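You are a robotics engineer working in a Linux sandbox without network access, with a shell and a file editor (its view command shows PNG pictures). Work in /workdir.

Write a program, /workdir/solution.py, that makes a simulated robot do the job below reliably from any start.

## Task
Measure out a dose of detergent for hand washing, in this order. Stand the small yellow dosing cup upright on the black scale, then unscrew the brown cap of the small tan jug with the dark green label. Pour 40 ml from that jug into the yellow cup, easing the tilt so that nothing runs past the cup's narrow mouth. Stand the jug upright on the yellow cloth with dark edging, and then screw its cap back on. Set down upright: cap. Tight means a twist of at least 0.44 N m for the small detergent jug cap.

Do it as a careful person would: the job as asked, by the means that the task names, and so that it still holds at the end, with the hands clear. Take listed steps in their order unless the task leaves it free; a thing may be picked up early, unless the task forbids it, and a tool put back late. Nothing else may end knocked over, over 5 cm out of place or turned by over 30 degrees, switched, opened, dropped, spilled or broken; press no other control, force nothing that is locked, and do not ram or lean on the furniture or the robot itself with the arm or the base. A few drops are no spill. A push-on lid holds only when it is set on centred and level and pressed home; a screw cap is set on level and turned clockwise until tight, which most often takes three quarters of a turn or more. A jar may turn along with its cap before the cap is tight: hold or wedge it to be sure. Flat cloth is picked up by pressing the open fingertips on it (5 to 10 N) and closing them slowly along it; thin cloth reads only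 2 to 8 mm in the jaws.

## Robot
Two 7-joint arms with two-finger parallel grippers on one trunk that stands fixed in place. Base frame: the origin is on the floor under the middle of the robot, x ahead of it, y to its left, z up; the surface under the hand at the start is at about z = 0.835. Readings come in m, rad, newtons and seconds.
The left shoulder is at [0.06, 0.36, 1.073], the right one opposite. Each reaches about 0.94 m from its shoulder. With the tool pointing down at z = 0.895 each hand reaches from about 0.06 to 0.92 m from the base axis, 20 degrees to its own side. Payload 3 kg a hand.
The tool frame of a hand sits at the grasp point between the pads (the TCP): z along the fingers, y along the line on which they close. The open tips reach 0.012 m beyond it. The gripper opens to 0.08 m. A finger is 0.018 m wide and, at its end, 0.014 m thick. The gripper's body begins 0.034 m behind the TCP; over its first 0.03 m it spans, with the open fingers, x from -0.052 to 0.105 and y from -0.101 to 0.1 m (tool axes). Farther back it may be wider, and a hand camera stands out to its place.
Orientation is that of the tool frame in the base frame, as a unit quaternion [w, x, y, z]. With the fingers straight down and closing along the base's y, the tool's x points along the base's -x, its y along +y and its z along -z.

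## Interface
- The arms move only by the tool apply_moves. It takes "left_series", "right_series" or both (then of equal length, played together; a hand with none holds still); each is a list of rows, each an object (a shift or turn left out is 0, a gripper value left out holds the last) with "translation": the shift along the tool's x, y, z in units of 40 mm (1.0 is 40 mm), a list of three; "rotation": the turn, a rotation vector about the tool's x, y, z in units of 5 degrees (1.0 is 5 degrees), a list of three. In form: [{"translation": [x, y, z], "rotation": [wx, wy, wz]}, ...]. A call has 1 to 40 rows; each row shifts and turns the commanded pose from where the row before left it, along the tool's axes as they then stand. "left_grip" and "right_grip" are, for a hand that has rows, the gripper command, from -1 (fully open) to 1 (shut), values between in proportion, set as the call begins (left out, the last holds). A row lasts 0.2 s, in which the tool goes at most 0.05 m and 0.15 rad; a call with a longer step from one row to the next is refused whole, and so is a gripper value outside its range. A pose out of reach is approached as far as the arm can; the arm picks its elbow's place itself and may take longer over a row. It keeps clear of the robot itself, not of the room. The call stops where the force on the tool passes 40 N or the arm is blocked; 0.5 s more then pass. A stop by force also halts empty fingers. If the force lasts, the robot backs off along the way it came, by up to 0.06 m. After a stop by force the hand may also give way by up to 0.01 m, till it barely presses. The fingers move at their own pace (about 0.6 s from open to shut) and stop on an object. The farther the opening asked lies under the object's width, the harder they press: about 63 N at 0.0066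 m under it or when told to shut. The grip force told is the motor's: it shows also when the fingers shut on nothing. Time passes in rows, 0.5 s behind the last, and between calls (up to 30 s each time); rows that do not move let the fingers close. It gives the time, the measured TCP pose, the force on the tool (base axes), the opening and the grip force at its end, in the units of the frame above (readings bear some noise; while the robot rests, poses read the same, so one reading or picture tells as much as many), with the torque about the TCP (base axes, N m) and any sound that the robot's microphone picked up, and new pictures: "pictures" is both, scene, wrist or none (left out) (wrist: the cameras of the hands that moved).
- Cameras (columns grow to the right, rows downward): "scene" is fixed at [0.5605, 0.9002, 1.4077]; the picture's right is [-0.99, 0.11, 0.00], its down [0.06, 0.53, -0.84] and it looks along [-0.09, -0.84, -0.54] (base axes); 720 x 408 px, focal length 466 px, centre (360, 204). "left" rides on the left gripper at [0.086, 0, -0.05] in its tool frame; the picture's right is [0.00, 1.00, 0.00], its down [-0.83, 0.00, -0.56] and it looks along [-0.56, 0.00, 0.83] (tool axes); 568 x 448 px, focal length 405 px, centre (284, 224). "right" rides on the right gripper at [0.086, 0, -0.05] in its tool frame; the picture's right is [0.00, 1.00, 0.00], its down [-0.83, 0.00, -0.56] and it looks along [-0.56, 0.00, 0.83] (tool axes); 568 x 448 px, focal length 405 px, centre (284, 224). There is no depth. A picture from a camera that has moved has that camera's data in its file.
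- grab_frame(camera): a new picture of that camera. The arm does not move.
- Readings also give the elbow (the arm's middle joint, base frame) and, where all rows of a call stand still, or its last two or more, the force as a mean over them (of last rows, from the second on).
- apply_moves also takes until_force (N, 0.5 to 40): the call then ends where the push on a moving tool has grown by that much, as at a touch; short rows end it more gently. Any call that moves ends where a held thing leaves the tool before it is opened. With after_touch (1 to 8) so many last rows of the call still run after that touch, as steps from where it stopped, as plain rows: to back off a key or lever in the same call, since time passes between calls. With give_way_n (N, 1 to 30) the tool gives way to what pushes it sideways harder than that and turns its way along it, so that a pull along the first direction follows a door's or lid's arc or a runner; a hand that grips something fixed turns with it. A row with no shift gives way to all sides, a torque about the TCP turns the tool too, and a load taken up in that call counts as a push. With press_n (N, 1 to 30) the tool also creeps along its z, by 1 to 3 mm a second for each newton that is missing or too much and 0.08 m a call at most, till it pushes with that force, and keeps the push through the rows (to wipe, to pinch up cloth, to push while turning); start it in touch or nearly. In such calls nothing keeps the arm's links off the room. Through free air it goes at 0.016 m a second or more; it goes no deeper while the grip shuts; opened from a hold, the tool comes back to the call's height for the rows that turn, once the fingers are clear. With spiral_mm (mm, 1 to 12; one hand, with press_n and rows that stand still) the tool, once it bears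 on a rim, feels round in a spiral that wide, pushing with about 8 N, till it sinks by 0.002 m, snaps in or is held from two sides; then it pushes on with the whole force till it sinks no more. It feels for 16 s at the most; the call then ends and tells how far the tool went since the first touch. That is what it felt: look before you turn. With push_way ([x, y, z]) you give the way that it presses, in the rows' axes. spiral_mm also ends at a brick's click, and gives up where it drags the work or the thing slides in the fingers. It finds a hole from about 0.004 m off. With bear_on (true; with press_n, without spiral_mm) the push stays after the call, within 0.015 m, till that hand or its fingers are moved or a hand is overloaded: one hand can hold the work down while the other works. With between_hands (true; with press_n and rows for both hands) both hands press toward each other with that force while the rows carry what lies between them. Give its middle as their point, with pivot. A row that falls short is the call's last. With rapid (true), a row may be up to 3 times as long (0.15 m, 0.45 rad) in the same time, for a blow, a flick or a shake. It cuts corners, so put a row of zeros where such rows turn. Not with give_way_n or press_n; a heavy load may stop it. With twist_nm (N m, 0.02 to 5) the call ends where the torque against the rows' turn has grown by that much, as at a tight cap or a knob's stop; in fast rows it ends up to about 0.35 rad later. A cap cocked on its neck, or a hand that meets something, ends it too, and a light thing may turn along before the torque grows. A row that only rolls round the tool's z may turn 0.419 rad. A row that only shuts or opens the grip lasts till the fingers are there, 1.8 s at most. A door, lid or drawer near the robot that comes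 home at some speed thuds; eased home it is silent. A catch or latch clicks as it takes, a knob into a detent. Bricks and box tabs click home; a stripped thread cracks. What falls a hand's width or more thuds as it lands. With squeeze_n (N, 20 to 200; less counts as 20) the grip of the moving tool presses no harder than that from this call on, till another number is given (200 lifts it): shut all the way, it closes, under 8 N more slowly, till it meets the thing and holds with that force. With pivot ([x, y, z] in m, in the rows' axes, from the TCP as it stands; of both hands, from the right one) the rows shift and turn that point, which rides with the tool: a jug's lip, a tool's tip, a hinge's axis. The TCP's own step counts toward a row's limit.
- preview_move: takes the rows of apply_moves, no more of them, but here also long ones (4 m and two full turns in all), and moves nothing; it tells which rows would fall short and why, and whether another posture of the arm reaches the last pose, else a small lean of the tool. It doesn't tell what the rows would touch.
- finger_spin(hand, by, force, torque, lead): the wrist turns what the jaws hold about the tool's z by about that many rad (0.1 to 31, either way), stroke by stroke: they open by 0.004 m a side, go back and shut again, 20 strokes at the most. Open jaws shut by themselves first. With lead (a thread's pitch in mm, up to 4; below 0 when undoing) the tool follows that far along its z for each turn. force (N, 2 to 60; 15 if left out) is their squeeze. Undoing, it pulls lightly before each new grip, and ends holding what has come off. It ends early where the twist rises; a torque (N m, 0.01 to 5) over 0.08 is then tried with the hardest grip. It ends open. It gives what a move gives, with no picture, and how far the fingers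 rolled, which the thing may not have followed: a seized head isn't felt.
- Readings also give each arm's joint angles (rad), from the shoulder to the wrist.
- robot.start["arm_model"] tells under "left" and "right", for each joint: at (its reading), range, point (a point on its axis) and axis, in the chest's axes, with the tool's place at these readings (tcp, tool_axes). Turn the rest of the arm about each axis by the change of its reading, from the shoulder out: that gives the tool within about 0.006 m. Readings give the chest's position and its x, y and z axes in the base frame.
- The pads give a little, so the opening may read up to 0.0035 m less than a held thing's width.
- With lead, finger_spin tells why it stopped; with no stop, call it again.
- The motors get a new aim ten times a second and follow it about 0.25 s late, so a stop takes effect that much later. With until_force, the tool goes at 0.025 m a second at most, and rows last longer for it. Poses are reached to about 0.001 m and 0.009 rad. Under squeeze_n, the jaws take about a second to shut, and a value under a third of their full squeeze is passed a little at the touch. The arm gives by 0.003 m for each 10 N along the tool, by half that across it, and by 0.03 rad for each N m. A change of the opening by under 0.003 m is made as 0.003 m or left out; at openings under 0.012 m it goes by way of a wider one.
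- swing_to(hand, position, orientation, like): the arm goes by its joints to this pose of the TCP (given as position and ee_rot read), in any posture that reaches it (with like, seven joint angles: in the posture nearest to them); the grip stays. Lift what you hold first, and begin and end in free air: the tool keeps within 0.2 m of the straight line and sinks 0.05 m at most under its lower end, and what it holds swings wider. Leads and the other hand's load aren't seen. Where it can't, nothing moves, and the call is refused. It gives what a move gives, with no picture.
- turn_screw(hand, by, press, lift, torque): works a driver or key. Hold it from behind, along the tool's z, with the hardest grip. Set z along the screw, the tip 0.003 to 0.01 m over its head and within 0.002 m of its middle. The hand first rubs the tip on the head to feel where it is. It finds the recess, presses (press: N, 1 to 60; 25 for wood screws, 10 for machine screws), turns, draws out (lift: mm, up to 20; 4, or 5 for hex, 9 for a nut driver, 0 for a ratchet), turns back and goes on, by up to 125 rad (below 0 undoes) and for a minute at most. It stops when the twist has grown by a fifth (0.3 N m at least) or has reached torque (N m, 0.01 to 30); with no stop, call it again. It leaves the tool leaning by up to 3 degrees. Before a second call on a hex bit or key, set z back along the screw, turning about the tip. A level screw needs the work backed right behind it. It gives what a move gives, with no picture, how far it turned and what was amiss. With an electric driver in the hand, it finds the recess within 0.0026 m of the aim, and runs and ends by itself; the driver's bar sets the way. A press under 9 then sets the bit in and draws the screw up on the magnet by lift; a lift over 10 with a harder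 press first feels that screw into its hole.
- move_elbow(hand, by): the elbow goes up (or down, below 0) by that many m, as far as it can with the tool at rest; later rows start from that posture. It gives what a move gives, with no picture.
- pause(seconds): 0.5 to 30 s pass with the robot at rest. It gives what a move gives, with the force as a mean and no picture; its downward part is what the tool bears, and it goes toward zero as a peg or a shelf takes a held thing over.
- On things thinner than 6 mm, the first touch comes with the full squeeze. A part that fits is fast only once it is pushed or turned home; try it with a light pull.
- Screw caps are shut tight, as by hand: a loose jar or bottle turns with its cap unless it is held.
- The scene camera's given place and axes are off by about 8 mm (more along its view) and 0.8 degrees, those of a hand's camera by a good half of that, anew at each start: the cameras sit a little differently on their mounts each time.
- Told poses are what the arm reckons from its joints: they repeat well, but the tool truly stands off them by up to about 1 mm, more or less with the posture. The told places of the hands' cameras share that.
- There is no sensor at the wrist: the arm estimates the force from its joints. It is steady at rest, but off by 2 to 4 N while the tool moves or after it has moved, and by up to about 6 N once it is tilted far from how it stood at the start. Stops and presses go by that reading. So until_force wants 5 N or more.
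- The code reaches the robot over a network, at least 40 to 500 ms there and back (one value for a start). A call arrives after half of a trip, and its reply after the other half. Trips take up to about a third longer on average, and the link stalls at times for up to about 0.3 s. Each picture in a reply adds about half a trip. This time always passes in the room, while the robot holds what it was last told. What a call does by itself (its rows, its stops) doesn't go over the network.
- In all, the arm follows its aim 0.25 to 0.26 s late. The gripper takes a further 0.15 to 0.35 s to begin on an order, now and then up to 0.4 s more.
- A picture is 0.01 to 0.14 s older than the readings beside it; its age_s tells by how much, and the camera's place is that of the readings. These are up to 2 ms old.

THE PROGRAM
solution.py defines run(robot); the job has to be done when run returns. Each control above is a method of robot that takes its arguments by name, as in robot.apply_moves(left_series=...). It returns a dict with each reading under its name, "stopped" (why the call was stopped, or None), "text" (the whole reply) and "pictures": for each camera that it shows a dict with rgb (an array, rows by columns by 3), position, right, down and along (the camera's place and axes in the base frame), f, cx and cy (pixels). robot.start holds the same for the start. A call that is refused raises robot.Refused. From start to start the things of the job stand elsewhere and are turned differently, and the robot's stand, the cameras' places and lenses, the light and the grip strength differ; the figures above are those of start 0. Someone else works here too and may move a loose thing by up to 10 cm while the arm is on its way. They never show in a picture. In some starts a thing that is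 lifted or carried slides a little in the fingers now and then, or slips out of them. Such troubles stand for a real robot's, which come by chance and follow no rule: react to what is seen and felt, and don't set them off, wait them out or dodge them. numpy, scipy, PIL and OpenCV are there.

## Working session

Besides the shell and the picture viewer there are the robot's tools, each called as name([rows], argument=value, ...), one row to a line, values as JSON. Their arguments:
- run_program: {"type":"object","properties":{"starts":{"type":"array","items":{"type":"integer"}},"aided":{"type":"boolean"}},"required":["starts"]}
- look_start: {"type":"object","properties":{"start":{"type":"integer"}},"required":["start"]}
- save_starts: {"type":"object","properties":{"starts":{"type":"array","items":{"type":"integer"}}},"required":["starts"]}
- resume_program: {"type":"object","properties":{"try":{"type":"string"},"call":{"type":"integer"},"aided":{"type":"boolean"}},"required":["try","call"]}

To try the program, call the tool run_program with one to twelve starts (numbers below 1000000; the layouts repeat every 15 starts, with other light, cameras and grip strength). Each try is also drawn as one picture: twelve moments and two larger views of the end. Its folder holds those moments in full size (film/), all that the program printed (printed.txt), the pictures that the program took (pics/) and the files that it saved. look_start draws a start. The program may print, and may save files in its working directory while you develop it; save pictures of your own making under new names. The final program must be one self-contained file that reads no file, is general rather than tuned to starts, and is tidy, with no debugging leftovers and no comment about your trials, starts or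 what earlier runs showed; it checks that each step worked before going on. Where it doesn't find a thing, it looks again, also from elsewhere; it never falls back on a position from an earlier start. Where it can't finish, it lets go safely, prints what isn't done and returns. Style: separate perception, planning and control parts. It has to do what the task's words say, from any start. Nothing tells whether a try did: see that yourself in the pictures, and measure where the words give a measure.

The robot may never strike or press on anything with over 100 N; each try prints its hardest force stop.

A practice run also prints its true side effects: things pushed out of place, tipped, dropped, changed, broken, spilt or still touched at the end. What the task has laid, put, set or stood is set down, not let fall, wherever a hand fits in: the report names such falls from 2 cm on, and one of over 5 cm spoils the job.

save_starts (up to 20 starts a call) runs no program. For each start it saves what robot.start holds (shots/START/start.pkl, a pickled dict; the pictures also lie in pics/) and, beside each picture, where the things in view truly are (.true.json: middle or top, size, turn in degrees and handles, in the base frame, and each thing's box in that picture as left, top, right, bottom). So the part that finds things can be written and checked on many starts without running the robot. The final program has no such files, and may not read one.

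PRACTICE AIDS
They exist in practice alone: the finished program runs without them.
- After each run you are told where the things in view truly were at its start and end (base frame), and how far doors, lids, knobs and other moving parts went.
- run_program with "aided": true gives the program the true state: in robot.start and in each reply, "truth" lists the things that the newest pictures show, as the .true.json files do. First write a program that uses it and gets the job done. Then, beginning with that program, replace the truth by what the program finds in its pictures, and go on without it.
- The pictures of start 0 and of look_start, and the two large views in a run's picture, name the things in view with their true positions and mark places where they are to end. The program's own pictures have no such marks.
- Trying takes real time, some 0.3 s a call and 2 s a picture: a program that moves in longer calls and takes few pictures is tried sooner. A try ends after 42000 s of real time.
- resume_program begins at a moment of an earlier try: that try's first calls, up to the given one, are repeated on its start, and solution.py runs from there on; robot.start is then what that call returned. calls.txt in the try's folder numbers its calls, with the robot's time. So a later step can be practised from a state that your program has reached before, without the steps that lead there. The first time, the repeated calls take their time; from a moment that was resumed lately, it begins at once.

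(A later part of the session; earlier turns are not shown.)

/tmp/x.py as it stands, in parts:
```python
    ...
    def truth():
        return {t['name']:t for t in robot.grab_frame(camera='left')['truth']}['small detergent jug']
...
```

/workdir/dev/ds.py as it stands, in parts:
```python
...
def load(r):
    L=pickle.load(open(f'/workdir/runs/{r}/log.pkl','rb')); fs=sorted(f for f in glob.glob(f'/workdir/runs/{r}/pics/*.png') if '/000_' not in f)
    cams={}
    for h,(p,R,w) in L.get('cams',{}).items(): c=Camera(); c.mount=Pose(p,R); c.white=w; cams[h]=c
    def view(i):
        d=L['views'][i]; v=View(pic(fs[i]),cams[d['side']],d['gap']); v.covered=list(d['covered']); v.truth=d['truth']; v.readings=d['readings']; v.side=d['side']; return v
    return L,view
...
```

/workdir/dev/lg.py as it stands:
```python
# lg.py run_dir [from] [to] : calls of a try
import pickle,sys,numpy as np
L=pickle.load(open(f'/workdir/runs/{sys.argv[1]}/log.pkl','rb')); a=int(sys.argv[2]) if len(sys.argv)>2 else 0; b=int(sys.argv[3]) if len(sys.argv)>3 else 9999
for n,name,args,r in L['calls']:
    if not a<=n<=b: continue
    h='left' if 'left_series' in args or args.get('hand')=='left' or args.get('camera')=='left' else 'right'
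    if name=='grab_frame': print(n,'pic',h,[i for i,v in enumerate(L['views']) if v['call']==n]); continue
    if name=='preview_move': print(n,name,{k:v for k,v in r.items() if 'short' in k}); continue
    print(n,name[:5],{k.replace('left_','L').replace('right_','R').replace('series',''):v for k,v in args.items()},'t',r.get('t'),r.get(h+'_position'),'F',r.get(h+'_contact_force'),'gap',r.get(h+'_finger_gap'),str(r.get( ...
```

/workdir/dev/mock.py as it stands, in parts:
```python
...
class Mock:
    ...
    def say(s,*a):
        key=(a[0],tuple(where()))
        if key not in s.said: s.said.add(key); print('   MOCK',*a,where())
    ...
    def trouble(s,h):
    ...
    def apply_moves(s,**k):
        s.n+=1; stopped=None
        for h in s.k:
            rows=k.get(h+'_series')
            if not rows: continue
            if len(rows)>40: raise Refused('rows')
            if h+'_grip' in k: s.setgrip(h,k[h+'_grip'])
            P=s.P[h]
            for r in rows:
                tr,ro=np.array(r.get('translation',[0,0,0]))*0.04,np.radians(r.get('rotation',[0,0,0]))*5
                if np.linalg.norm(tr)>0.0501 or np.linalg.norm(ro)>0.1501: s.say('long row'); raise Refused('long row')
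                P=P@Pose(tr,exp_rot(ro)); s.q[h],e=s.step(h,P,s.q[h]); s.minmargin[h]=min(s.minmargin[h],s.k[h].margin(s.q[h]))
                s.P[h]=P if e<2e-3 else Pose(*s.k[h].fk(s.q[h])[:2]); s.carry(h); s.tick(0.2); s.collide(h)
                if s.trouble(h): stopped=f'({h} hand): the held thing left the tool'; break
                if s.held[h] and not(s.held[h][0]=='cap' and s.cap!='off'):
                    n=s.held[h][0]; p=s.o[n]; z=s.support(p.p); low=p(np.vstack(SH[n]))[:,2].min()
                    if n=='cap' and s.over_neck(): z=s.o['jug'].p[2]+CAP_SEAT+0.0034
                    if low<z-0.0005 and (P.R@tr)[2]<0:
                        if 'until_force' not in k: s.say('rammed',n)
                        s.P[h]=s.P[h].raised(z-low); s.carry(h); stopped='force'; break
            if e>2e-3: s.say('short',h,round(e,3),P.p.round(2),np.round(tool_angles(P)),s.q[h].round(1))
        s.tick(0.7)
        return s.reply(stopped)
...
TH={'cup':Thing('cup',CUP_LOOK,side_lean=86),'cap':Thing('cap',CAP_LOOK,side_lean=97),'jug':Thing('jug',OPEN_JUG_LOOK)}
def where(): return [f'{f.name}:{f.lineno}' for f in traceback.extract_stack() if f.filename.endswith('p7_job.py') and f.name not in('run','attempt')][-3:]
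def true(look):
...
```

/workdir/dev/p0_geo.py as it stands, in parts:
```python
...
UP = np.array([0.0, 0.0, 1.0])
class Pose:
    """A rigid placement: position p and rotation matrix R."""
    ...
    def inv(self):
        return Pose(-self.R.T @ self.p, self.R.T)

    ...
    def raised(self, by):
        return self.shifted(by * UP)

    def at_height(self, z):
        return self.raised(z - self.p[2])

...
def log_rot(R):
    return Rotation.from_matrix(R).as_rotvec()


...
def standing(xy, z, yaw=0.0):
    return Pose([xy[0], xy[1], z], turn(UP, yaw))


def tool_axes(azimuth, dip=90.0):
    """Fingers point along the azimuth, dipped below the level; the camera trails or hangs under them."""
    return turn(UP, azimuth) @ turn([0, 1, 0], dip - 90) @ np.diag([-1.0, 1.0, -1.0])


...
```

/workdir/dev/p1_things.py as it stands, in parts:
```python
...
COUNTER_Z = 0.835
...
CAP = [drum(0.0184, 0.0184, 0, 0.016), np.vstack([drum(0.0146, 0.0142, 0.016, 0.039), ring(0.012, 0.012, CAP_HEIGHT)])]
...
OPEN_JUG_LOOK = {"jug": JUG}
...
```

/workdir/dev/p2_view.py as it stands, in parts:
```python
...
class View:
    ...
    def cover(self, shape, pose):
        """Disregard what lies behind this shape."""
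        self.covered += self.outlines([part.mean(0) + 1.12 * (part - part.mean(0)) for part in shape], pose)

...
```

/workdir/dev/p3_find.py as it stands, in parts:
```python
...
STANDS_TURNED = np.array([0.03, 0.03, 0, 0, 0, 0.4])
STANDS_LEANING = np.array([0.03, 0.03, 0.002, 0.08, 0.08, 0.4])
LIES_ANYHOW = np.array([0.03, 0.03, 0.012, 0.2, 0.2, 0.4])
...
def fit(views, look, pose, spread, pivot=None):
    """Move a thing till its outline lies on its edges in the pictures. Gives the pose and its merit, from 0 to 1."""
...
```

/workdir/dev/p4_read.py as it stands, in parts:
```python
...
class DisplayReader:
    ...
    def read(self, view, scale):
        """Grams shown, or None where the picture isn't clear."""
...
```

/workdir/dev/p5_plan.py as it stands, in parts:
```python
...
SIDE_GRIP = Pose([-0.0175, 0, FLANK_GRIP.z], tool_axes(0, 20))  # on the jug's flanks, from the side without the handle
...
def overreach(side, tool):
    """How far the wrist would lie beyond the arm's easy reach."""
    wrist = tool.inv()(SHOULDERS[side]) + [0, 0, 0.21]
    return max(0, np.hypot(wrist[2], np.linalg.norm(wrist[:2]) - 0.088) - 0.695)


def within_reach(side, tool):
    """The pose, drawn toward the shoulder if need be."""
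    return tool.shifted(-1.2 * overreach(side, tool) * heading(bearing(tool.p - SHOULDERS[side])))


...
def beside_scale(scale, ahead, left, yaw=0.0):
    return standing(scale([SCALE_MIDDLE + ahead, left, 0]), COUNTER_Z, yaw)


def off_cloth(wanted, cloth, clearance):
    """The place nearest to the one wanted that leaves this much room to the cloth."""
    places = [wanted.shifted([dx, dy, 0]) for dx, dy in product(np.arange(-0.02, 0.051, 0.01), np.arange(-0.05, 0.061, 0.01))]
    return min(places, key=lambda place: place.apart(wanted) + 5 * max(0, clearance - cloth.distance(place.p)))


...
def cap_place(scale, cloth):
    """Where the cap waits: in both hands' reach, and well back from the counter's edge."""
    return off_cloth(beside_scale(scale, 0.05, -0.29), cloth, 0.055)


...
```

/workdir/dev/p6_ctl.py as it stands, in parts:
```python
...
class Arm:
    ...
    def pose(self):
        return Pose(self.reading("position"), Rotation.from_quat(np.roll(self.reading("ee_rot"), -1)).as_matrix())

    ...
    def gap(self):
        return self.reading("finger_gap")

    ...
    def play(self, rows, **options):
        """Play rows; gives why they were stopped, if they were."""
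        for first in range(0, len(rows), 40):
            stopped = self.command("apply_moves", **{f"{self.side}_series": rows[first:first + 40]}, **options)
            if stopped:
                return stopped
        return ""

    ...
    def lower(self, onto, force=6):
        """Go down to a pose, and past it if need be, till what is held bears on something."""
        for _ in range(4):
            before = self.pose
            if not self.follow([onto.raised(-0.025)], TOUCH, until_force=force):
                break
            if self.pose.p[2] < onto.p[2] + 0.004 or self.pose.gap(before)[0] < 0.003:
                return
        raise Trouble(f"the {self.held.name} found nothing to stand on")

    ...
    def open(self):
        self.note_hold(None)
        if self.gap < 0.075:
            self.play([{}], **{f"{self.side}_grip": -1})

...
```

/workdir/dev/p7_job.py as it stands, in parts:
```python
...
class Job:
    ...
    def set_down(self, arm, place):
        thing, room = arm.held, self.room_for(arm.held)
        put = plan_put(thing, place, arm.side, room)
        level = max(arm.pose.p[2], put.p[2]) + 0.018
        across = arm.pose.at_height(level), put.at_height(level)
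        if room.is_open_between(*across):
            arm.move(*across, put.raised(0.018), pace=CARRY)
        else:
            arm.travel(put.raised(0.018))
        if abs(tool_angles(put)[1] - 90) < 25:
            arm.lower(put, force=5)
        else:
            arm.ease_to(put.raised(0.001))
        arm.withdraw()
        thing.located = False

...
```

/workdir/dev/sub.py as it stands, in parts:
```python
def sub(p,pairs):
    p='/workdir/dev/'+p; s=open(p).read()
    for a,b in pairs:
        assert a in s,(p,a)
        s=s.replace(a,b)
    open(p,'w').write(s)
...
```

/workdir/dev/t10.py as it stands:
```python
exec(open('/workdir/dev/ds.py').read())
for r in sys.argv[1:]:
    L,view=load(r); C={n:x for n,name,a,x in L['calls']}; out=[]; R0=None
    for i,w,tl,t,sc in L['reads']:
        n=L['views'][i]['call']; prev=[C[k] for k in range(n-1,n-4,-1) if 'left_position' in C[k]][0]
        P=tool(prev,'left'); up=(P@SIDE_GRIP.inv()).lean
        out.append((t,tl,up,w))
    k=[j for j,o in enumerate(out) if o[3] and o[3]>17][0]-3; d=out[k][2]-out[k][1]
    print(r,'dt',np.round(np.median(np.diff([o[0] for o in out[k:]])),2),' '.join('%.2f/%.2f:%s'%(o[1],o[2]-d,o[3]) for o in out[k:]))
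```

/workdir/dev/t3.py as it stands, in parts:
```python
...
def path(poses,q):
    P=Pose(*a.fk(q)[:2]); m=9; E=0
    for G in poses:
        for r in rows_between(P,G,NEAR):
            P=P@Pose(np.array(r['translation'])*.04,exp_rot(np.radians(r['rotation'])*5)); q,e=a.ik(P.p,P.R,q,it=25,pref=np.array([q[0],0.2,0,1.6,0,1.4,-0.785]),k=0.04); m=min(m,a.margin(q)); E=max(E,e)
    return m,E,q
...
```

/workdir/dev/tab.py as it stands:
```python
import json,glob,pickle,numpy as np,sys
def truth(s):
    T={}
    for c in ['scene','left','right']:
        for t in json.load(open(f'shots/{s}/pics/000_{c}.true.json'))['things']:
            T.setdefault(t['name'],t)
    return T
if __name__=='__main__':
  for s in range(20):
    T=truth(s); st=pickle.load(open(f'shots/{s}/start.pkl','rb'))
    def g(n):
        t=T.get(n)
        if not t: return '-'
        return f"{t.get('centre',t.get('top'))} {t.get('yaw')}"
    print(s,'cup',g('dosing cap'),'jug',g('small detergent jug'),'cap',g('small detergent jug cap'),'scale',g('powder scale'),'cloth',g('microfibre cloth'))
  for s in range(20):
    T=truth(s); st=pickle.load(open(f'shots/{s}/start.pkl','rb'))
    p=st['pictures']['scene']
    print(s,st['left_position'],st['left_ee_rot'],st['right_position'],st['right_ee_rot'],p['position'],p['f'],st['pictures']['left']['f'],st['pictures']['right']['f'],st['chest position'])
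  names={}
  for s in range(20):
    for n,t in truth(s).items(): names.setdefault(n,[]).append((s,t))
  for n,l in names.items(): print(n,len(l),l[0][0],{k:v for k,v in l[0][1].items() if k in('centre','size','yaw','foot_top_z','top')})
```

View /workdir/view/a.png

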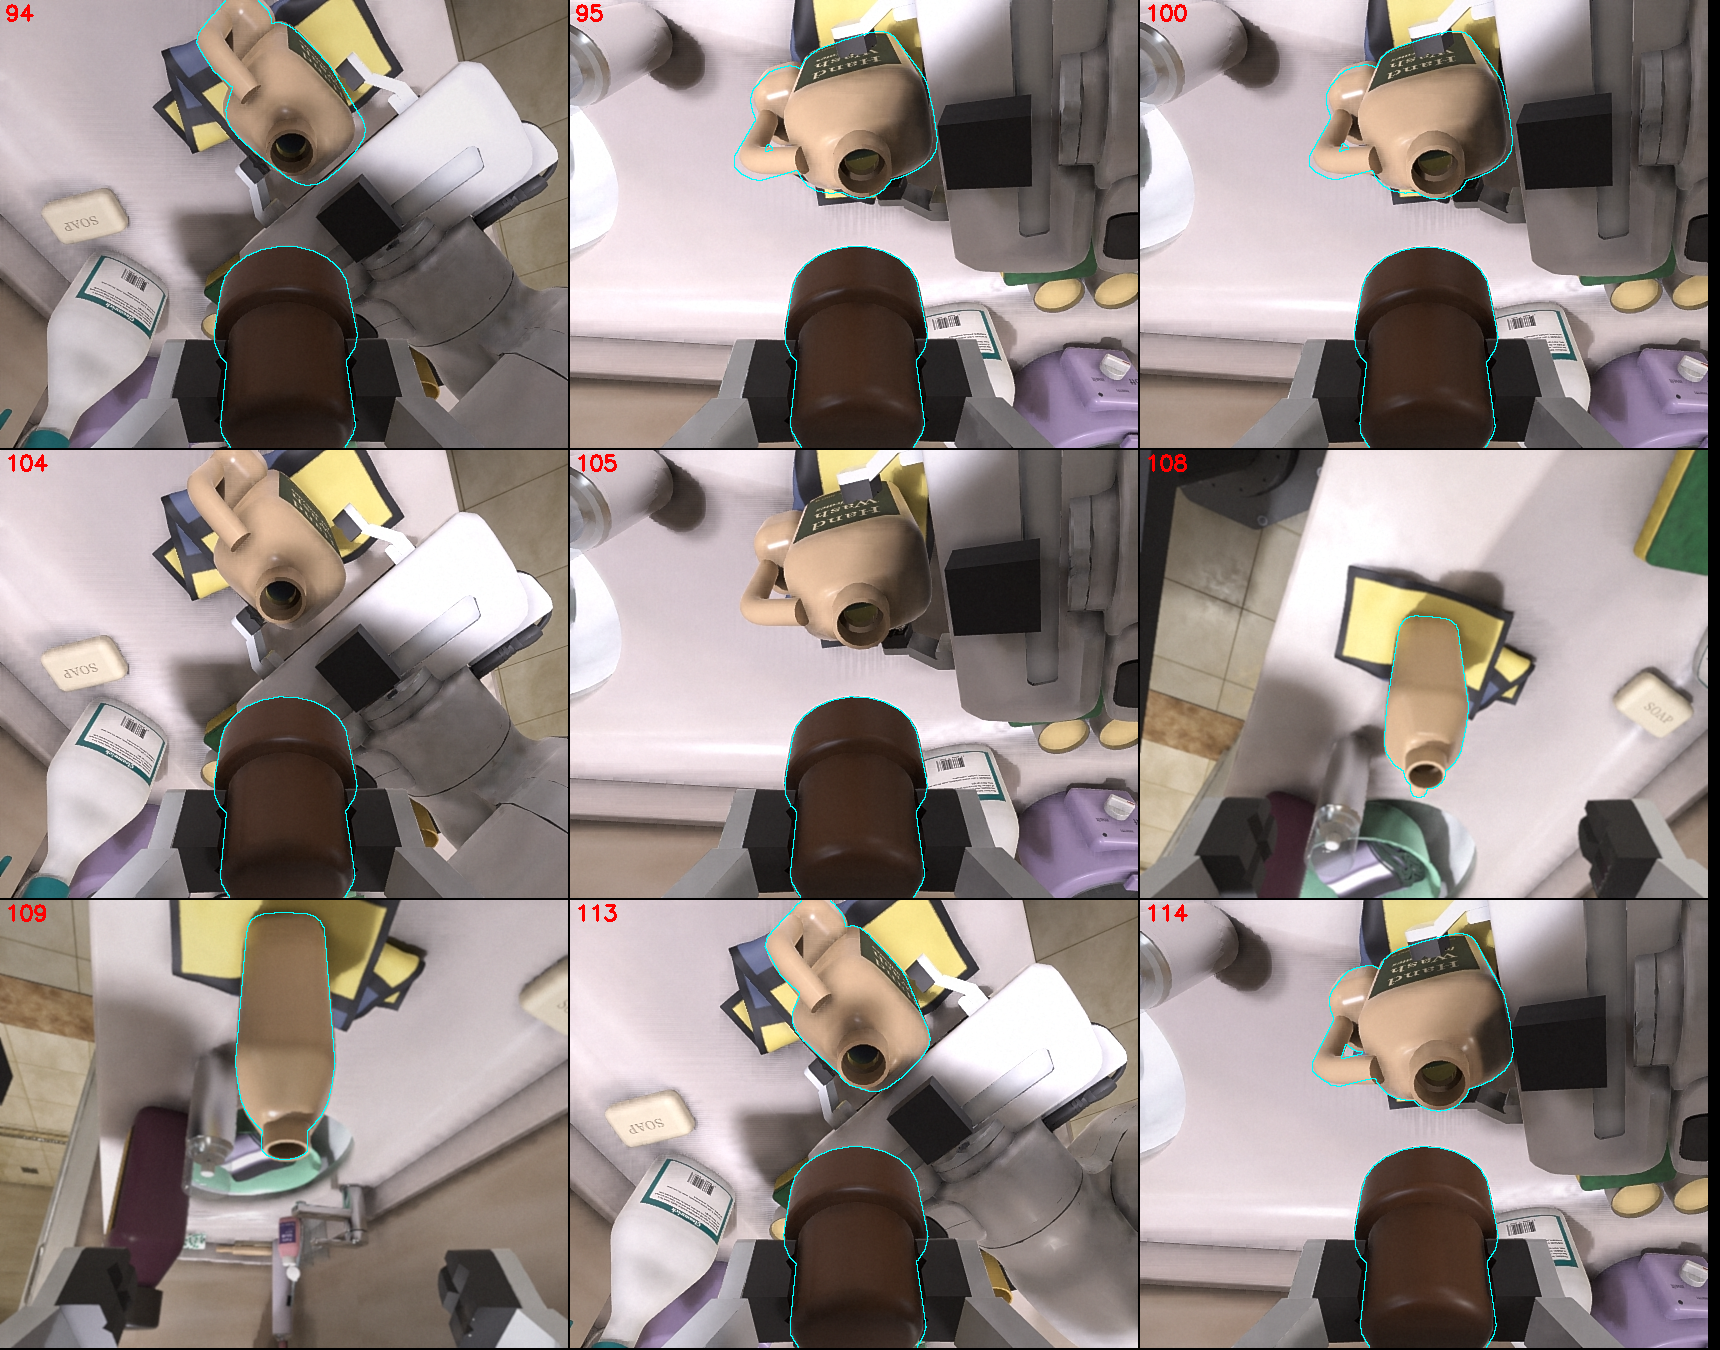

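```bash
cd /workdir/dev; python3 - <<'E'
exec(open('/workdir/dev/ds.py').read())
L,view=load('031_start31'); C={n:x for n,name,a,x in L['calls']}
for e in L['events']:
    if e[0]=='confirm' and e[1]=='OPEN_JUG_LOOK' and max(e[2])<90 and max(e[2])%3==0:
        r=e[4] and Pose(*e[4]); a=Pose(*e[3][0]); d=r and a.inv()@r
        print(e[2],round(a.lean,1),r and ((d(SIDE_GRIP.p)-SIDE_GRIP.p).round(4)*1e3,np.degrees(log_rot(d.R)).round(1)),e[5][-1:])
E
python3 lg.py 031_start31 50 82 | grep -v pic | cut -c1-170;python3 lg.py 031_start31 205 212 | grep -v pic | cut -c1-170; python3 t10.py 031_start26 031_start28 031_start30 031_start31 031_start32
```

```text
[17, 18] 0.0 (array([-1.1, -0.5,  0.9]), array([ 0.7, -0.1, -0.7])) ['look_at_neck']
[24] 49.9 (array([-1.5, -1.2,  0.3]), array([-0.1,  0.9, -0.1])) ['aim_holds']
[27] 52.3 (array([-1.1, -1.3,  0.3]), array([-0.2,  1.1,  0.2])) ['aim_holds']
[30] 54.6 (array([-0.8, -1.5,  0.3]), array([-0.1,  1.1,  0.4])) ['aim_holds']
[33] 56.9 (array([-1.1, -1.2, -0.3]), array([-0.1,  0.9,  0.4])) ['aim_holds']
[36] 59.4 (array([-0.9, -1.2,  0.1]), array([-0.1,  1. ,  0.4])) ['aim_holds']
[39] 61.8 (array([-0.8, -1.1, -0.1]), array([-0.1,  1. ,  0.5])) ['aim_holds']
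[42] 64.0 (array([-0.8, -1.1, -0.1]), array([-0.1,  1. ,  0.3])) ['aim_holds']
[45] 66.4 (array([-0.5, -1.4, -0.3]), array([-0.3,  0.9,  0.4])) ['aim_holds']
[48] 68.9 (array([-0.6, -0.9,  0.1]), array([0.1, 1. , 0.2])) ['aim_holds']
[51] 71.5 (array([-1. , -1.2, -0.7]), array([-0.3,  0.7,  0.4])) ['aim_holds']
[54] 73.1 (array([-1. , -1.1, -1. ]), array([-0.3,  0.7,  0.3])) ['aim_holds']
[57] 73.7 (array([-1. , -1.1, -1.1]), array([-0.3,  0.7,  0.3])) ['aim_holds']
[60] 74.6 (array([-0.9, -1.2, -1.4]), array([-0.3,  0.6,  0.3])) ['aim_holds']
[63] 74.7 (array([-1. , -1.1, -1.4]), array([-0.3,  0.6,  0.3])) ['aim_holds']
[66] 75.3 (array([-1. , -1.1, -1.5]), array([-0.2,  0.6,  0.4])) ['aim_holds']
[69] 75.3 (array([-0.9, -1.2, -1.3]), array([-0.3,  0.8,  0.3])) ['aim_holds']
[72] 76.1 (array([-1. , -1.1, -1.6]), array([-0.2,  0.7,  0.3])) ['aim_holds']
[75] 76.5 (array([-1. , -1.1, -1.6]), array([-0.2,  0.6,  0.3])) ['aim_holds']
[78] 76.5 (array([-1. , -1.1, -1.7]), array([-0.2,  0.5,  0.3])) ['aim_holds']
51 apply {'L': 10} t 87.2 [0.4257, 0.2521, 0.9515] F [-0.8, -1.1, -2.8] gap 0.08  
52 apply {'L': 11, 'until_force': 8} t 90.0 [0.4288, 0.2137, 0.9383] F [-3.4, 0.2, -2.3] gap 0.08  
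53 apply {'L': 1, 'Lgrip': 1, 'squeeze_n': 200} t 91.8 [0.4291, 0.214, 0.9383] F [-3.0, 0.5, -2.2] gap 0.0607  
54 apply {'R': 13} t 95.7 [0.4319, 0.1965, 1.139] F [1.2, -1.3, 0.2] gap 0.08  
56 apply {'R': 8} t 98.8 [0.4312, 0.1971, 1.1098] F [0.8, -0.8, -0.4] gap 0.08  
58 apply {'R': 3} t 100.3 [0.4304, 0.1977, 1.0676] F [0.6, -0.5, -0.9] gap 0.08  
59 apply {'R': 10, 'until_force': 8} t 102.9 [0.4306, 0.1974, 1.031] F [0.4, 0.4, 1.2] gap 0.08  
60 apply {'R': 1, 'Rgrip': 1, 'squeeze_n': 200} t 104.3 [0.4304, 0.1979, 1.0314] F [0.7, 3.0, 0.5] gap 0.0297  
61 finge {'hand': 'right', 'by': -9, 'force': 60, 'torque': 1.5, 'lead': -3} t 129.6 [0.4296, 0.198, 1.041] F [1.6, 0.7, -0.6] gap 0.0297 it has come off its thread and i
62 apply {'R': 1, 'Rgrip': 1, 'squeeze_n': 20} t 130.9 [0.4296, 0.198, 1.0409] F [1.5, 0.7, -0.6] gap 0.0297  
63 apply {'R': 7, 'until_force': 12} t 132.9 [0.4301, 0.1979, 1.0667] F [1.4, -0.1, -0.7] gap 0.0297  
64 apply {'R': 40} t 141.5 [0.5125, -0.042, 1.1078] F [0.3, -1.5, 0.4] gap 0.0297  
65 apply {'R': 14} t 144.9 [0.5312, -0.0966, 1.1075] F [1.0, 0.6, -0.8] gap 0.0297  
66 apply {'L': 39} t 153.3 [0.4255, 0.6441, 0.9544] F [-2.0, -1.7, -7.8] gap 0.0607  
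67 apply {'R': 28} t 159.6 [0.5305, 0.1584, 0.8846] F [0.9, -0.6, 1.2] gap 0.0297  
68 apply {'R': 11, 'until_force': 5} t 161.5 [0.5303, 0.1585, 0.8684] F [1.0, -1.1, 0.2] gap 0.0297 stopped in row 7 (right hand): the force on the tool changed by as muc
69 apply {'R': 1, 'Rgrip': -1} t 163.1 [0.5305, 0.1586, 0.8682] F [1.2, -1.2, -0.1] gap 0.0796  
70 apply {'R': 13} t 166.3 [0.5306, 0.1579, 1.1076] F [1.0, -0.6, 0.2] gap 0.0796  
71 apply {'R': 9} t 168.7 [0.5007, 0.0498, 1.1541] F [1.0, 0.8, -2.2] gap 0.0796  
73 apply {'R': 7} t 170.8 [0.478, 0.1189, 1.1765] F [1.5, -0.6, -0.4] gap 0.0796  
75 apply {'R': 7} t 172.9 [0.4273, 0.2065, 1.1549] F [1.7, 0.2, -0.1] gap 0.0796  
77 move_ {'hand': 'left', 'by': 0.15} t 175.5 [0.425, 0.6445, 0.9545] F [-3.2, -1.4, -6.7] gap 0.0607  
78 apply {'L': 20} t 180.1 [0.4766, 0.5021, 0.991] F [-1.1, -0.2, -5.6] gap 0.0607  
79 apply {'R': 17} t 184.1 [0.4081, 0.1862, 1.0559] F [1.4, -2.0, -0.5] gap 0.0796  
80 apply {'R': 6} t 185.9 [0.4305, 0.2846, 1.0548] F [1.4, -1.9, -0.1] gap 0.0796  
205 pause {'seconds': 1.5} t 256.8 [0.4307, 0.2845, 1.0548] F [1.3, -1.9, -0.8] gap 0.0796  
207 pause {'seconds': 1.5} t 259.0 [0.4307, 0.2845, 1.0548] F [1.4, -1.9, -0.9] gap 0.0796  
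209 apply {'L': 28} t 265.3 [0.4262, 0.6448, 0.964] F [-1.0, -3.0, -7.1] gap 0.0607  
211 pause {'seconds': 1.5} t 267.6 [0.4307, 0.2847, 1.0548] F [1.2, 0.1, 0.6] gap 0.0796  
031_start26 dt 1.2 75.60/75.60:16 76.40/76.57:16 77.20/77.14:17 77.45/77.27:18 77.70/77.69:18 77.95/77.98:19 78.20/78.08:20 78.45/78.47:22 78.70/78.47:24 78.70/78.47:24 78.95/79.17:25 79.20/79.09:28 79.20/79.09:29 79.45/79.41:30 79.70/79.64:32 79.70/79.65:34 79.70/79.65:36 79.70/79.65:38 79.70/79.64:40 79.70/79.64:41 79.70/79.64:41 79.95/80.03:42 80.20/80.01:44 80.20/80.03:44 80.45/80.36:45 80.70/80.63:48 80.70/80.63:50 75.70/75.86:52 75.70/75.91:53 75.70/75.91:53 75.70/75.85:55 75.70/75.91:56 75.70/75.91:56 75.70/75.82:57 75.70/75.96:58 75.70/75.96:58 0.00/0.11:59 0.00/0.26:59
031_start28 dt 1.5 66.80/66.80:16 67.60/67.62:17 67.85/67.81:17 68.10/67.85:18 68.35/68.31:18 68.60/68.58:19 68.85/69.16:20 69.10/69.16:22 69.35/69.31:21 69.60/69.58:23 69.85/69.85:24 70.10/69.88:24 70.35/70.31:26 70.60/70.54:28 70.60/70.54:30 70.60/70.54:31 70.85/70.64:31 71.10/71.29:32 71.35/71.29:33 71.60/71.56:34 71.85/71.73:34 72.10/72.13:37 72.10/72.13:39 72.10/72.13:39 72.35/72.25:39 72.60/72.52:40 72.85/72.92:43 72.85/72.92:44 72.85/72.92:44 73.10/73.09:45 73.35/73.30:46 73.35/73.30:47 73.35/73.30:47 73.60/73.45:48 73.85/73.72:51 68.85/68.93:54 68.85/69.03:55 68.85/69.03:55 68.85/68.95:57 68.85/68.95:57 0.00/0.37:58 0.00/0.06:58
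031_start30 dt 1.5 71.05/71.05:17 71.30/71.78:17 71.55/71.78:17 71.80/71.78:18 72.05/72.12:18 72.30/72.57:19 72.55/72.66:21 72.80/72.79:22 73.05/72.79:24 73.05/72.96:25 73.30/73.37:25 73.55/73.37:27 73.80/74.11:28 74.05/74.20:29 74.30/74.50:31 74.30/74.40:34 74.30/74.52:36 74.30/74.38:38 74.30/74.38:38 74.55/74.72:37 74.80/74.72:39 75.05/75.38:40 75.30/75.38:41 75.55/75.77:42 75.80/75.73:45 75.80/75.73:45 75.80/75.73:45 76.05/76.05:46 76.30/76.61:48 76.30/76.61:51 71.30/71.44:53 71.30/71.52:53 71.30/71.55:56 71.30/71.59:56 71.30/71.57:58 71.30/71.47:59 71.30/71.47:59 0.00/6.07:59 0.00/6.25:59
031_start31 dt 1.05 72.40/72.40:16 73.20/73.28:17 73.45/73.37:17 73.70/73.37:18 73.95/74.01:18 74.20/74.01:20 74.45/74.28:21 74.70/74.95:23 74.70/74.95:25 74.70/74.95:27 74.70/74.97:28 74.95/74.97:29 75.20/75.25:29 75.45/75.30:31 75.70/75.59:33 75.70/75.59:34 75.95/75.82:36 75.95/75.63:36 76.20/76.34:37 76.45/76.40:41 76.45/76.40:42 76.45/76.40:42 76.70/76.68:43 76.95/76.83:46 76.95/76.83:47 76.95/76.83:47 77.20/76.83:47 77.45/77.54:48 77.70/77.54:51 72.70/72.74:54 72.70/72.74:55 72.70/72.74:55 72.70/72.66:57 72.70/72.82:58 72.70/72.82:58 0.00/0.85:58 0.00/0.80:58
031_start32 dt 1.6 70.80/70.80:16 71.60/71.99:16 72.40/72.80:17 72.65/72.65:18 72.90/72.82:18 73.15/73.32:19 73.40/73.24:22 73.40/73.24:22 73.65/74.15:21 73.90/74.15:22 74.15/74.29:22 74.40/74.29:24 74.65/75.10:25 74.90/75.10:28 74.90/75.10:30 74.90/75.10:32 74.90/75.10:32 75.15/75.20:32 75.40/75.20:33 75.65/75.62:34 75.90/75.74:35 76.15/76.11:38 76.15/76.19:39 76.15/76.19:40 76.40/76.40:41 76.65/76.55:44 76.65/76.55:44 76.90/76.98:46 76.90/76.98:47 76.90/76.98:47 77.15/76.98:47 77.40/77.92:49 77.40/77.84:54 72.40/72.59:56 72.40/72.64:56 72.40/72.60:58 72.40/72.73:59 72.40/72.73:59 0.00/0.48:59 0.00/0.48:59
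```

```bash
cd /workdir/dev; python3 - <<'E'
exec(open('/workdir/dev/ds.py').read())
for f in sorted(glob.glob('/workdir/runs/*/log.pkl')):
    L=pickle.load(open(f,'rb'))
    if not isinstance(L,dict) or f[14:17]<'019': continue
    for n,name,a,x in L.get('calls',[]):
        for k,v in x.items():
            if 'out of reach' in k and name!='move_elbow' and f[14:17]!='031': print(f[14:25],n,a,k[:5],v,x.get('where',[])[-3:])
# z spread test
for r in sorted(os.listdir('/workdir/runs')):
    if r[:3] not in('021','022','027','031'): continue
    L,view=load(r); out=[]
    for e in L['events']:
        if e[0]=='confirm' and e[1]=='OPEN_JUG_LOOK' and e[5][-1]=='look_at_neck':
            vs=[view(i) for i in e[2]]
            for c in L['events']:
                if c[1]=='CAP_LOOK' and c[2]==e[2] and c[4]:
                    for v in vs: v.cover(CAP,Pose(*c[4]))
            a=Pose(*e[3][0]); s=[]
            for z,dz in((0.002,0),(0.008,0),(0.008,0.012)):
                if dz and a.p[2]>0.855: continue
                p,m=fit(vs,OPEN_JUG_LOOK,a.raised(dz),np.array([0.03, 0.03, z, 0.08, 0.08, 0.4])); s.append('%.1f/%.2f'%((p.p[2]-COUNTER_Z)*1e3,m))
            t=vs[0].truth.get('small detergent jug')
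            out.append('[%.0f: '%((a.p[2]-COUNTER_Z)*1e3)+' '.join(s)+(' T%.0f'%((t['centre'][2]-.088-COUNTER_Z)*1e3) if t else '')+']')
    print(r,' '.join(out))
E
```

```text
019_start10 253 {'left_series': 12, 'until_force': 7} left  row 6 (row 6: the arm would meet the other arm; short by 0.003 m and 0.0 rad) ['settle_jug_on_cloth', 'bring_jug_to', 'lower']
019_start10 279 {'left_series': 12, 'until_force': 7} left  row 4 (row 4: the arm would meet the other arm; short by 0.004 m and 0.0 rad) ['hold_jug', 'bring_jug_to', 'lower']
019_start10 280 {'left_series': 11, 'until_force': 6} left  row 1 (row 1: the arm would meet the other arm; short by 0.004 m and 0.0 rad) ['recover', 'put_down', 'lower']
019_start10 281 {'left_series': 11, 'until_force': 6} left  row 1 (row 1: the arm would meet the other arm; short by 0.004 m and 0.0 rad) ['recover', 'put_down', 'lower']
019_start10 282 {'left_series': 11, 'until_force': 6} left  row 1 (row 1: the arm would meet the other arm; short by 0.004 m and 0.0 rad) ['recover', 'put_down', 'lower']
019_start10 283 {'left_series': 11, 'until_force': 6} left  row 1 (row 1: the arm would meet the other arm; short by 0.004 m and 0.0 rad) ['recover', 'put_down', 'lower']
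019_start10 284 {'left_series': 11, 'until_force': 6} left  row 1 (row 1: the arm would meet the other arm; short by 0.004 m and 0.0 rad) ['recover', 'put_down', 'lower']
019_start10 285 {'left_series': 11, 'until_force': 6} left  row 1 (row 1: the arm would meet the other arm; short by 0.004 m and 0.0 rad) ['let_go', 'put_down', 'lower']
019_start10 286 {'right_series': 24} right row 1 (row 1: the arm would meet the other arm; short by 0.005 m and 0.017 rad) ['set_down', 'travel', 'move']
019_start10 290 {'right_series': 5} right row 2 (row 2: the arm would meet the other arm; short by 0.013 m and 0.0 rad) ['let_go', 'put_down', 'withdraw']
019_start10 291 {'right_series': 10} right row 1 (row 1: the arm would meet the other arm; short by 0.016 m and 0.0 rad) ['park', 'travel', 'move']
019_start4/ 276 {'left_series': 12, 'until_force': 7} left  row 5 (row 5: the arm would meet the other arm; short by 0.004 m and 0.0 rad) ['hold_jug', 'bring_jug_to', 'lower']
019_start4/ 277 {'left_series': 10, 'until_force': 6} left  row 1 (row 1: the arm would meet the other arm; short by 0.003 m and 0.0 rad) ['recover', 'put_down', 'lower']
019_start4/ 278 {'left_series': 10, 'until_force': 6} left  row 1 (row 1: the arm would meet the other arm; short by 0.004 m and 0.0 rad) ['recover', 'put_down', 'lower']
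019_start4/ 279 {'left_series': 10, 'until_force': 6} left  row 1 (row 1: the arm would meet the other arm; short by 0.004 m and 0.0 rad) ['recover', 'put_down', 'lower']
019_start4/ 280 {'left_series': 10, 'until_force': 6} left  row 1 (row 1: the arm would meet the other arm; short by 0.004 m and 0.0 rad) ['recover', 'put_down', 'lower']
019_start4/ 281 {'left_series': 10, 'until_force': 6} left  row 1 (row 1: the arm would meet the other arm; short by 0.004 m and 0.0 rad) ['recover', 'put_down', 'lower']
019_start4/ 282 {'left_series': 10, 'until_force': 6} left  row 1 (row 1: the arm would meet the other arm; short by 0.004 m and 0.0 rad) ['let_go', 'put_down', 'lower']
019_start4/ 283 {'right_series': 25} right row 1 (row 1: the arm would meet the other arm; short by 0.004 m and 0.017 rad) ['set_down', 'travel', 'move']
019_start4/ 287 {'right_series': 5} right row 4 (row 4: the arm would meet the other arm; short by 0.014 m and 0.0 rad) ['let_go', 'put_down', 'withdraw']
022_start27 244 {'right_series': 8} right row 8 (row 8: the arm would meet the other arm; short by 0.041 m and 0.0 rad) ['close_in', 'travel', 'move']
022_start27 245 {'right_series': 8} right row 4 (row 4: the arm would meet the other arm; short by 0.004 m and 0.0 rad) ['_atth', 'recover', 'withdraw']
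022_start27 252 {'right_series': 10} right row 10 (row 10: the arm would meet the other arm; short by 0.041 m and 0.0 rad) ['close_in', 'travel', 'move']
022_start27 253 {'right_series': 8} right row 4 (row 4: the arm would meet the other arm; short by 0.004 m and 0.0 rad) ['_atth', 'recover', 'withdraw']
022_start27 260 {'right_series': 10} right row 10 (row 10: the arm would meet the other arm; short by 0.041 m and 0.0 rad) ['close_in', 'travel', 'move']
022_start27 261 {'right_series': 8} right row 4 (row 4: the arm would meet the other arm; short by 0.003 m and 0.0 rad) ['_atth', 'recover', 'withdraw']
022_start27 268 {'right_series': 10} right row 10 (row 10: the arm would meet the other arm; short by 0.039 m and 0.0 rad) ['close_in', 'travel', 'move']
021_start10 [0: 0.0/0.00 0.0/0.00 12.0/0.00 T0] [12: 12.5/0.00 12.5/0.00 24.5/0.00 T12] [12: 12.1/0.00 12.1/0.00 24.1/0.00 T12] [12: 12.2/0.00 12.2/0.00 24.2/0.00 T12] [12: 12.4/0.00 12.4/0.00 24.4/0.00 T12]
021_start4 [0: 0.0/0.00 0.0/0.00 12.0/0.00 T0] [13: 12.7/0.00 12.7/0.00 24.7/0.00 T12] [13: 13.0/0.00 13.0/0.00 25.0/0.00 T12] [13: 13.3/0.00 13.3/0.00 25.3/0.00 T11] [14: 13.5/0.00 13.5/0.00 25.5/0.00 T11]
022_start20 [0: 0.0/0.00 0.0/0.00 12.0/0.00] [13: 12.7/0.00 12.7/0.00 24.7/0.00] [20: 20.1/0.00 20.1/0.00] [17: 16.5/0.00 16.5/0.00 28.5/0.00] [14: 14.3/0.00 14.3/0.00 26.3/0.00] [13: 13.3/0.00 13.3/0.00 25.3/0.00]
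022_start21 [0: 0.0/0.00 0.0/0.00 12.0/0.00] [12: 12.5/0.00 12.5/0.00 24.5/0.00] [12: 12.3/0.00 12.3/0.00 24.3/0.00] [13: 12.7/0.00 12.7/0.00 24.7/0.00] [13: 13.1/0.00 13.1/0.00 25.1/0.00] [12: 12.3/0.00 12.3/0.00 24.3/0.00] [12: 11.8/0.00 11.8/0.00 23.8/0.00]
022_start22 [0: 0.0/0.00 0.0/0.00 12.0/0.00] [12: 12.4/0.00 12.4/0.00 24.4/0.00] [13: 12.6/0.00 12.6/0.00 24.6/0.00] [13: 12.7/0.00 12.7/0.00 24.7/0.00] [13: 12.9/0.00 12.9/0.00 24.9/0.00]
022_start23 [0: 0.0/0.00 0.0/0.00 12.0/0.00] [13: 13.0/0.00 13.0/0.00 25.0/0.00] [13: 13.0/0.00 13.0/0.00 25.0/0.00] [13: 12.9/0.00 12.9/0.00 24.9/0.00] [13: 12.8/0.00 12.8/0.00 24.8/0.00]
022_start24 [0: 0.0/0.00 0.0/0.00 12.0/0.00]
022_start27 [-0: -0.0/0.00 -0.0/0.00 12.0/0.00]
027_start20 [-0: 0.4/0.75 0.6/0.75 1.2/0.76 T0] [13: 13.7/0.79 14.0/0.78 14.6/0.78 T13] [14: 13.6/0.73 13.4/0.73 14.3/0.73 T12] [14: 13.6/0.70 13.7/0.69 14.4/0.69 T12] [14: 13.4/0.69 12.9/0.70 14.0/0.70 T12]
027_start21 [-0: 0.6/0.74 1.1/0.73 2.1/0.72 T0] [12: 12.5/0.72 12.8/0.72 13.8/0.70 T12] [12: 12.7/0.68 12.6/0.69 13.5/0.67 T12] [13: 12.4/0.67 12.1/0.69 13.2/0.62 T11] [12: 12.1/0.64 11.9/0.67 12.5/0.64 T11]
027_start22 [0: 1.1/0.73 2.1/0.72 2.9/0.71 T0] [13: 13.5/0.75 13.7/0.74 14.6/0.72 T12] [13: 13.4/0.72 13.2/0.72 13.9/0.71 T12] [13: 13.4/0.69 13.4/0.68 14.3/0.67 T12] [13: 13.4/0.68 13.5/0.68 14.2/0.67 T12]
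027_start23 [0: 0.6/0.75 1.3/0.75 4.3/0.61 T0] [13: 13.0/0.75 12.8/0.75 13.5/0.74 T12] [13: 12.9/0.66 12.6/0.67 13.6/0.65 T12] [13: 12.9/0.65 12.7/0.64 13.7/0.65 T12] [13: 12.8/0.63 12.3/0.64 13.9/0.65 T12]
031_start23 [0: 0.3/0.72 0.5/0.73 3.8/0.65]
031_start25 [0: 0.6/0.77 1.1/0.76 1.6/0.76]
031_start26 [-0: 0.8/0.73 1.5/0.75 2.1/0.76] [14: 14.1/0.76 13.6/0.78 14.6/0.75] [14: 13.4/0.74 13.0/0.75 13.5/0.74] [13: 13.4/0.66 13.0/0.70 14.0/0.67] [13: 13.5/0.69 13.6/0.69 14.4/0.66]
031_start28 [0: 1.0/0.78 1.8/0.78 2.4/0.77] [13: 13.2/0.76 13.1/0.76 13.8/0.76] [13: 13.3/0.73 13.5/0.73 14.0/0.73] [13: 13.2/0.71 13.0/0.72 13.6/0.72] [13: 13.1/0.70 13.1/0.70 13.8/0.72]
031_start29 [0: 0.6/0.76 1.1/0.75 1.7/0.76]
031_start30 [0: 0.7/0.72 1.3/0.72 1.9/0.74] [18: 15.5/0.73 13.1/0.77 13.7/0.76] [15: 14.3/0.70 12.9/0.69 13.7/0.70] [14: 13.3/0.67 12.1/0.66 13.1/0.67] [13: 12.8/0.66 12.1/0.69 12.9/0.66]
031_start31 [0: 1.0/0.75 1.8/0.70 5.9/0.64] [27: 25.4/0.54 14.8/0.76] [26: 24.4/0.57 14.1/0.80] [28: 26.3/0.50 14.5/0.78] [16: 14.7/0.81 13.8/0.82 14.3/0.82] [15: 14.2/0.75 13.7/0.76 14.4/0.75] [14: 13.5/0.74 12.7/0.75 13.7/0.75] [14: 13.3/0.76 13.0/0.76 13.8/0.73]
031_start32 [0: 0.2/0.73 0.4/0.73 1.5/0.72] [13: 12.7/0.75 12.8/0.75 13.3/0.74] [13: 13.1/0.72 13.4/0.72 14.0/0.72] [13: 13.1/0.70 13.0/0.70 13.9/0.69] [13: 12.9/0.69 12.7/0.69 13.5/0.69]
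```

```bash
cd /workdir/dev; cat > /tmp/ed.py <<'E'
import sys; sys.path.insert(0,'/workdir/dev')
from sub import *
sub('p3_find.py',[('STANDS_LEANING = np.array([0.03, 0.03, 0.002,','STANDS_LEANING = np.array([0.03, 0.03, 0.006,')])
sub('p6_ctl.py',[('''        """Play rows; gives why they were stopped, if they were."""''','''        """Play rows, as far as the arm reaches; gives why they were stopped, if they were."""'''),
('''            if stopped:
                return stopped''','''            if stopped or any("out of reach" in name for name in self.readings):
                return stopped'''),
('''        """Go down to a pose, and past it if need be, till what is held bears on something."""
        for _ in range(4):''','''        """Go down to a pose, and past it if need be, till what is held bears on something. An early stop is tested anew."""
        for again in range(5):'''),
('''or self.pose.gap(before)[0] < 0.003:''','''or again and self.pose.gap(before)[0] < 0.003:''')])
sub('mock.py',[("                if s.trouble(h):","                if overreach(h,P)>0.018: s.say('STRETCHED',h,P.p.round(2),round(overreach(h,P),3))\n                if s.trouble(h):")])
E
python3 /tmp/ed.py; python3 mock.py 8 10 2>&1 | cut -c1-200
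cat > /tmp/ed.py <<'E'
import sys; sys.path.insert(0,'/workdir/dev')
from sub import *
sub('p7_job.py',[('across = arm.pose.at_height(level), put.at_height(level)','across = [within_reach(arm.side, pose.at_height(level)) for pose in (arm.pose, put)]')])
sub('p5_plan.py',[('''    return off_cloth(beside_scale(scale, 0.05, -0.29), cloth, 0.055)''','''    hover = within_reach("right", Pose(beside_scale(scale, 0.05, -0.29).p + 0.16 * UP, tool_axes(0)))
    return off_cloth(standing(hover.p, COUNTER_Z), cloth, 0.055)''')])
E
python3 /tmp/ed.py; (python3 mock.py 0 1 2 3 4 5 6 7 > /tmp/a.txt 2>&1 &) ; python3 mock.py 8 9 10 11 12 13 14 > /tmp/b.txt 2>&1; sleep 15; cat /tmp/a.txt /tmp/b.txt | cut -c1-170; cat m2.py
```

```text
== start 8 ()
   MOCK STRETCHED right [0.63 0.14 1.12] 0.027 ['set_cap_aside:373', 'stand:151', 'set_down:133']
   end t 417 calls 174 pics 126 ml 38.9 cap tight margins {'left': 0.35, 'right': 0.24} hands 0.024 jug-cloth [-0.015 -0.001  0.012] cup [-0.  0.  0.] 0
== start 10 ()
   MOCK STRETCHED right [0.58 0.19 1.12] 0.026 ['set_cap_aside:373', 'stand:151', 'set_down:133']
   end t 411 calls 174 pics 126 ml 38.9 cap tight margins {'left': 0.43, 'right': 0.28} hands 0.024 jug-cloth [-0.015 -0.001  0.012] cup [0. 0. 0.] 0
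== start 0 ()
   end t 431 calls 183 pics 128 ml 38.9 cap tight margins {'left': 0.42, 'right': 0.43} hands 0.024 jug-cloth [-0.015 -0.001  0.012] cup [-0.  0.  0.] 0
== start 1 ()
   end t 418 calls 174 pics 126 ml 38.9 cap tight margins {'left': 0.21, 'right': 0.44} hands 0.024 jug-cloth [-0.015 -0.001  0.012] cup [0. 0. 0.] 0
== start 2 ()
   end t 415 calls 174 pics 126 ml 38.9 cap tight margins {'left': 0.2, 'right': 0.46} hands 0.024 jug-cloth [-0.015 -0.001  0.012] cup [0. 0. 0.] 0
== start 3 ()
   end t 412 calls 174 pics 126 ml 38.9 cap tight margins {'left': 0.54, 'right': 0.45} hands 0.024 jug-cloth [-0.015 -0.001  0.012] cup [-0.  0.  0.] 0
== start 4 ()
   end t 413 calls 174 pics 126 ml 38.9 cap tight margins {'left': 0.28, 'right': 0.44} hands 0.024 jug-cloth [-0.015 -0.001  0.012] cup [-0.  0.  0.] 0
== start 5 ()
   end t 413 calls 174 pics 126 ml 38.9 cap tight margins {'left': 0.44, 'right': 0.45} hands 0.024 jug-cloth [-0.015 -0.001  0.012] cup [0. 0. 0.] 0
== start 6 ()
   end t 415 calls 174 pics 126 ml 38.9 cap tight margins {'left': 0.42, 'right': 0.43} hands 0.024 jug-cloth [-0.015 -0.001  0.012] cup [0. 0. 0.] 0
== start 7 ()
   end t 412 calls 174 pics 126 ml 38.9 cap tight margins {'left': 0.21, 'right': 0.45} hands 0.024 jug-cloth [-0.015 -0.001  0.012] cup [0. 0. 0.] 0
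== start 8 ()
   end t 417 calls 174 pics 126 ml 38.9 cap tight margins {'left': 0.35, 'right': 0.45} hands 0.024 jug-cloth [-0.015 -0.001  0.012] cup [-0.  0.  0.] 0
== start 9 ()
   end t 411 calls 174 pics 126 ml 38.9 cap tight margins {'left': 0.2, 'right': 0.45} hands 0.024 jug-cloth [-0.015 -0.001  0.012] cup [0. 0. 0.] 0
== start 10 ()
   end t 410 calls 174 pics 126 ml 38.9 cap tight margins {'left': 0.43, 'right': 0.45} hands 0.024 jug-cloth [-0.015 -0.001  0.012] cup [0. 0. 0.] 0
== start 11 ()
   end t 414 calls 174 pics 126 ml 38.9 cap tight margins {'left': 0.26, 'right': 0.45} hands 0.024 jug-cloth [-0.015 -0.001  0.012] cup [0. 0. 0.] 0
== start 12 ()
   end t 414 calls 174 pics 126 ml 38.9 cap tight margins {'left': 0.32, 'right': 0.45} hands 0.024 jug-cloth [-0.015 -0.001  0.012] cup [0. 0. 0.] 0
== start 13 ()
   end t 415 calls 174 pics 126 ml 38.9 cap tight margins {'left': 0.23, 'right': 0.43} hands 0.024 jug-cloth [-0.015 -0.001  0.012] cup [0. 0. 0.] 0
== start 14 ()
   end t 415 calls 174 pics 126 ml 38.9 cap tight margins {'left': 0.43, 'right': 0.45} hands 0.024 jug-cloth [-0.015 -0.001  0.012] cup [0. 0. 0.] 0
import sys
args=sys.argv[1:]; sys.argv=sys.argv[:1]
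exec(open('/workdir/dev/mock.py').read().replace("if __name__=='__main__'","if 0"))
CASES=[
(0,[('slip','cup',6,86,(0,0.03),30)]),
(2,[('slip','cup',14,86,(0.0,0.0),200)]),
(4,[('slip','cup',6,180,(0,0.02),0)]),
(1,[('slip','cap',2,0)]),
(3,[('slip','cap',40,100,(-0.08,0.05),40)]),
(5,[('slip','cap',40,100,(0.05,-0.05),170)]),
(6,[('slip','cap',75,100,(0.0,0.05),-90)]),
(7,[('slip','jug',8,0)]),
(8,[('slip','jug',60,0)]),
(9,[('move','cup',25,(0.0,-0.09))]),
(10,[('move','jug',40,(0.0,0.08))]),
(11,[('move','cloth',100,(0.02,0.08))]),
(12,[('slip','cap',75,100,(0.03,0.14),60)]),
(13,[('move','cup',120,(0.0,-0.04))]),
(8,[]),(3,[('slip','cap',105,100,(-0.14,0.14),150)]),(14,[('slip','cap',105,100,(0.0,-0.2),20)]),
]
for i in map(int,args): go(*CASES[i])
```

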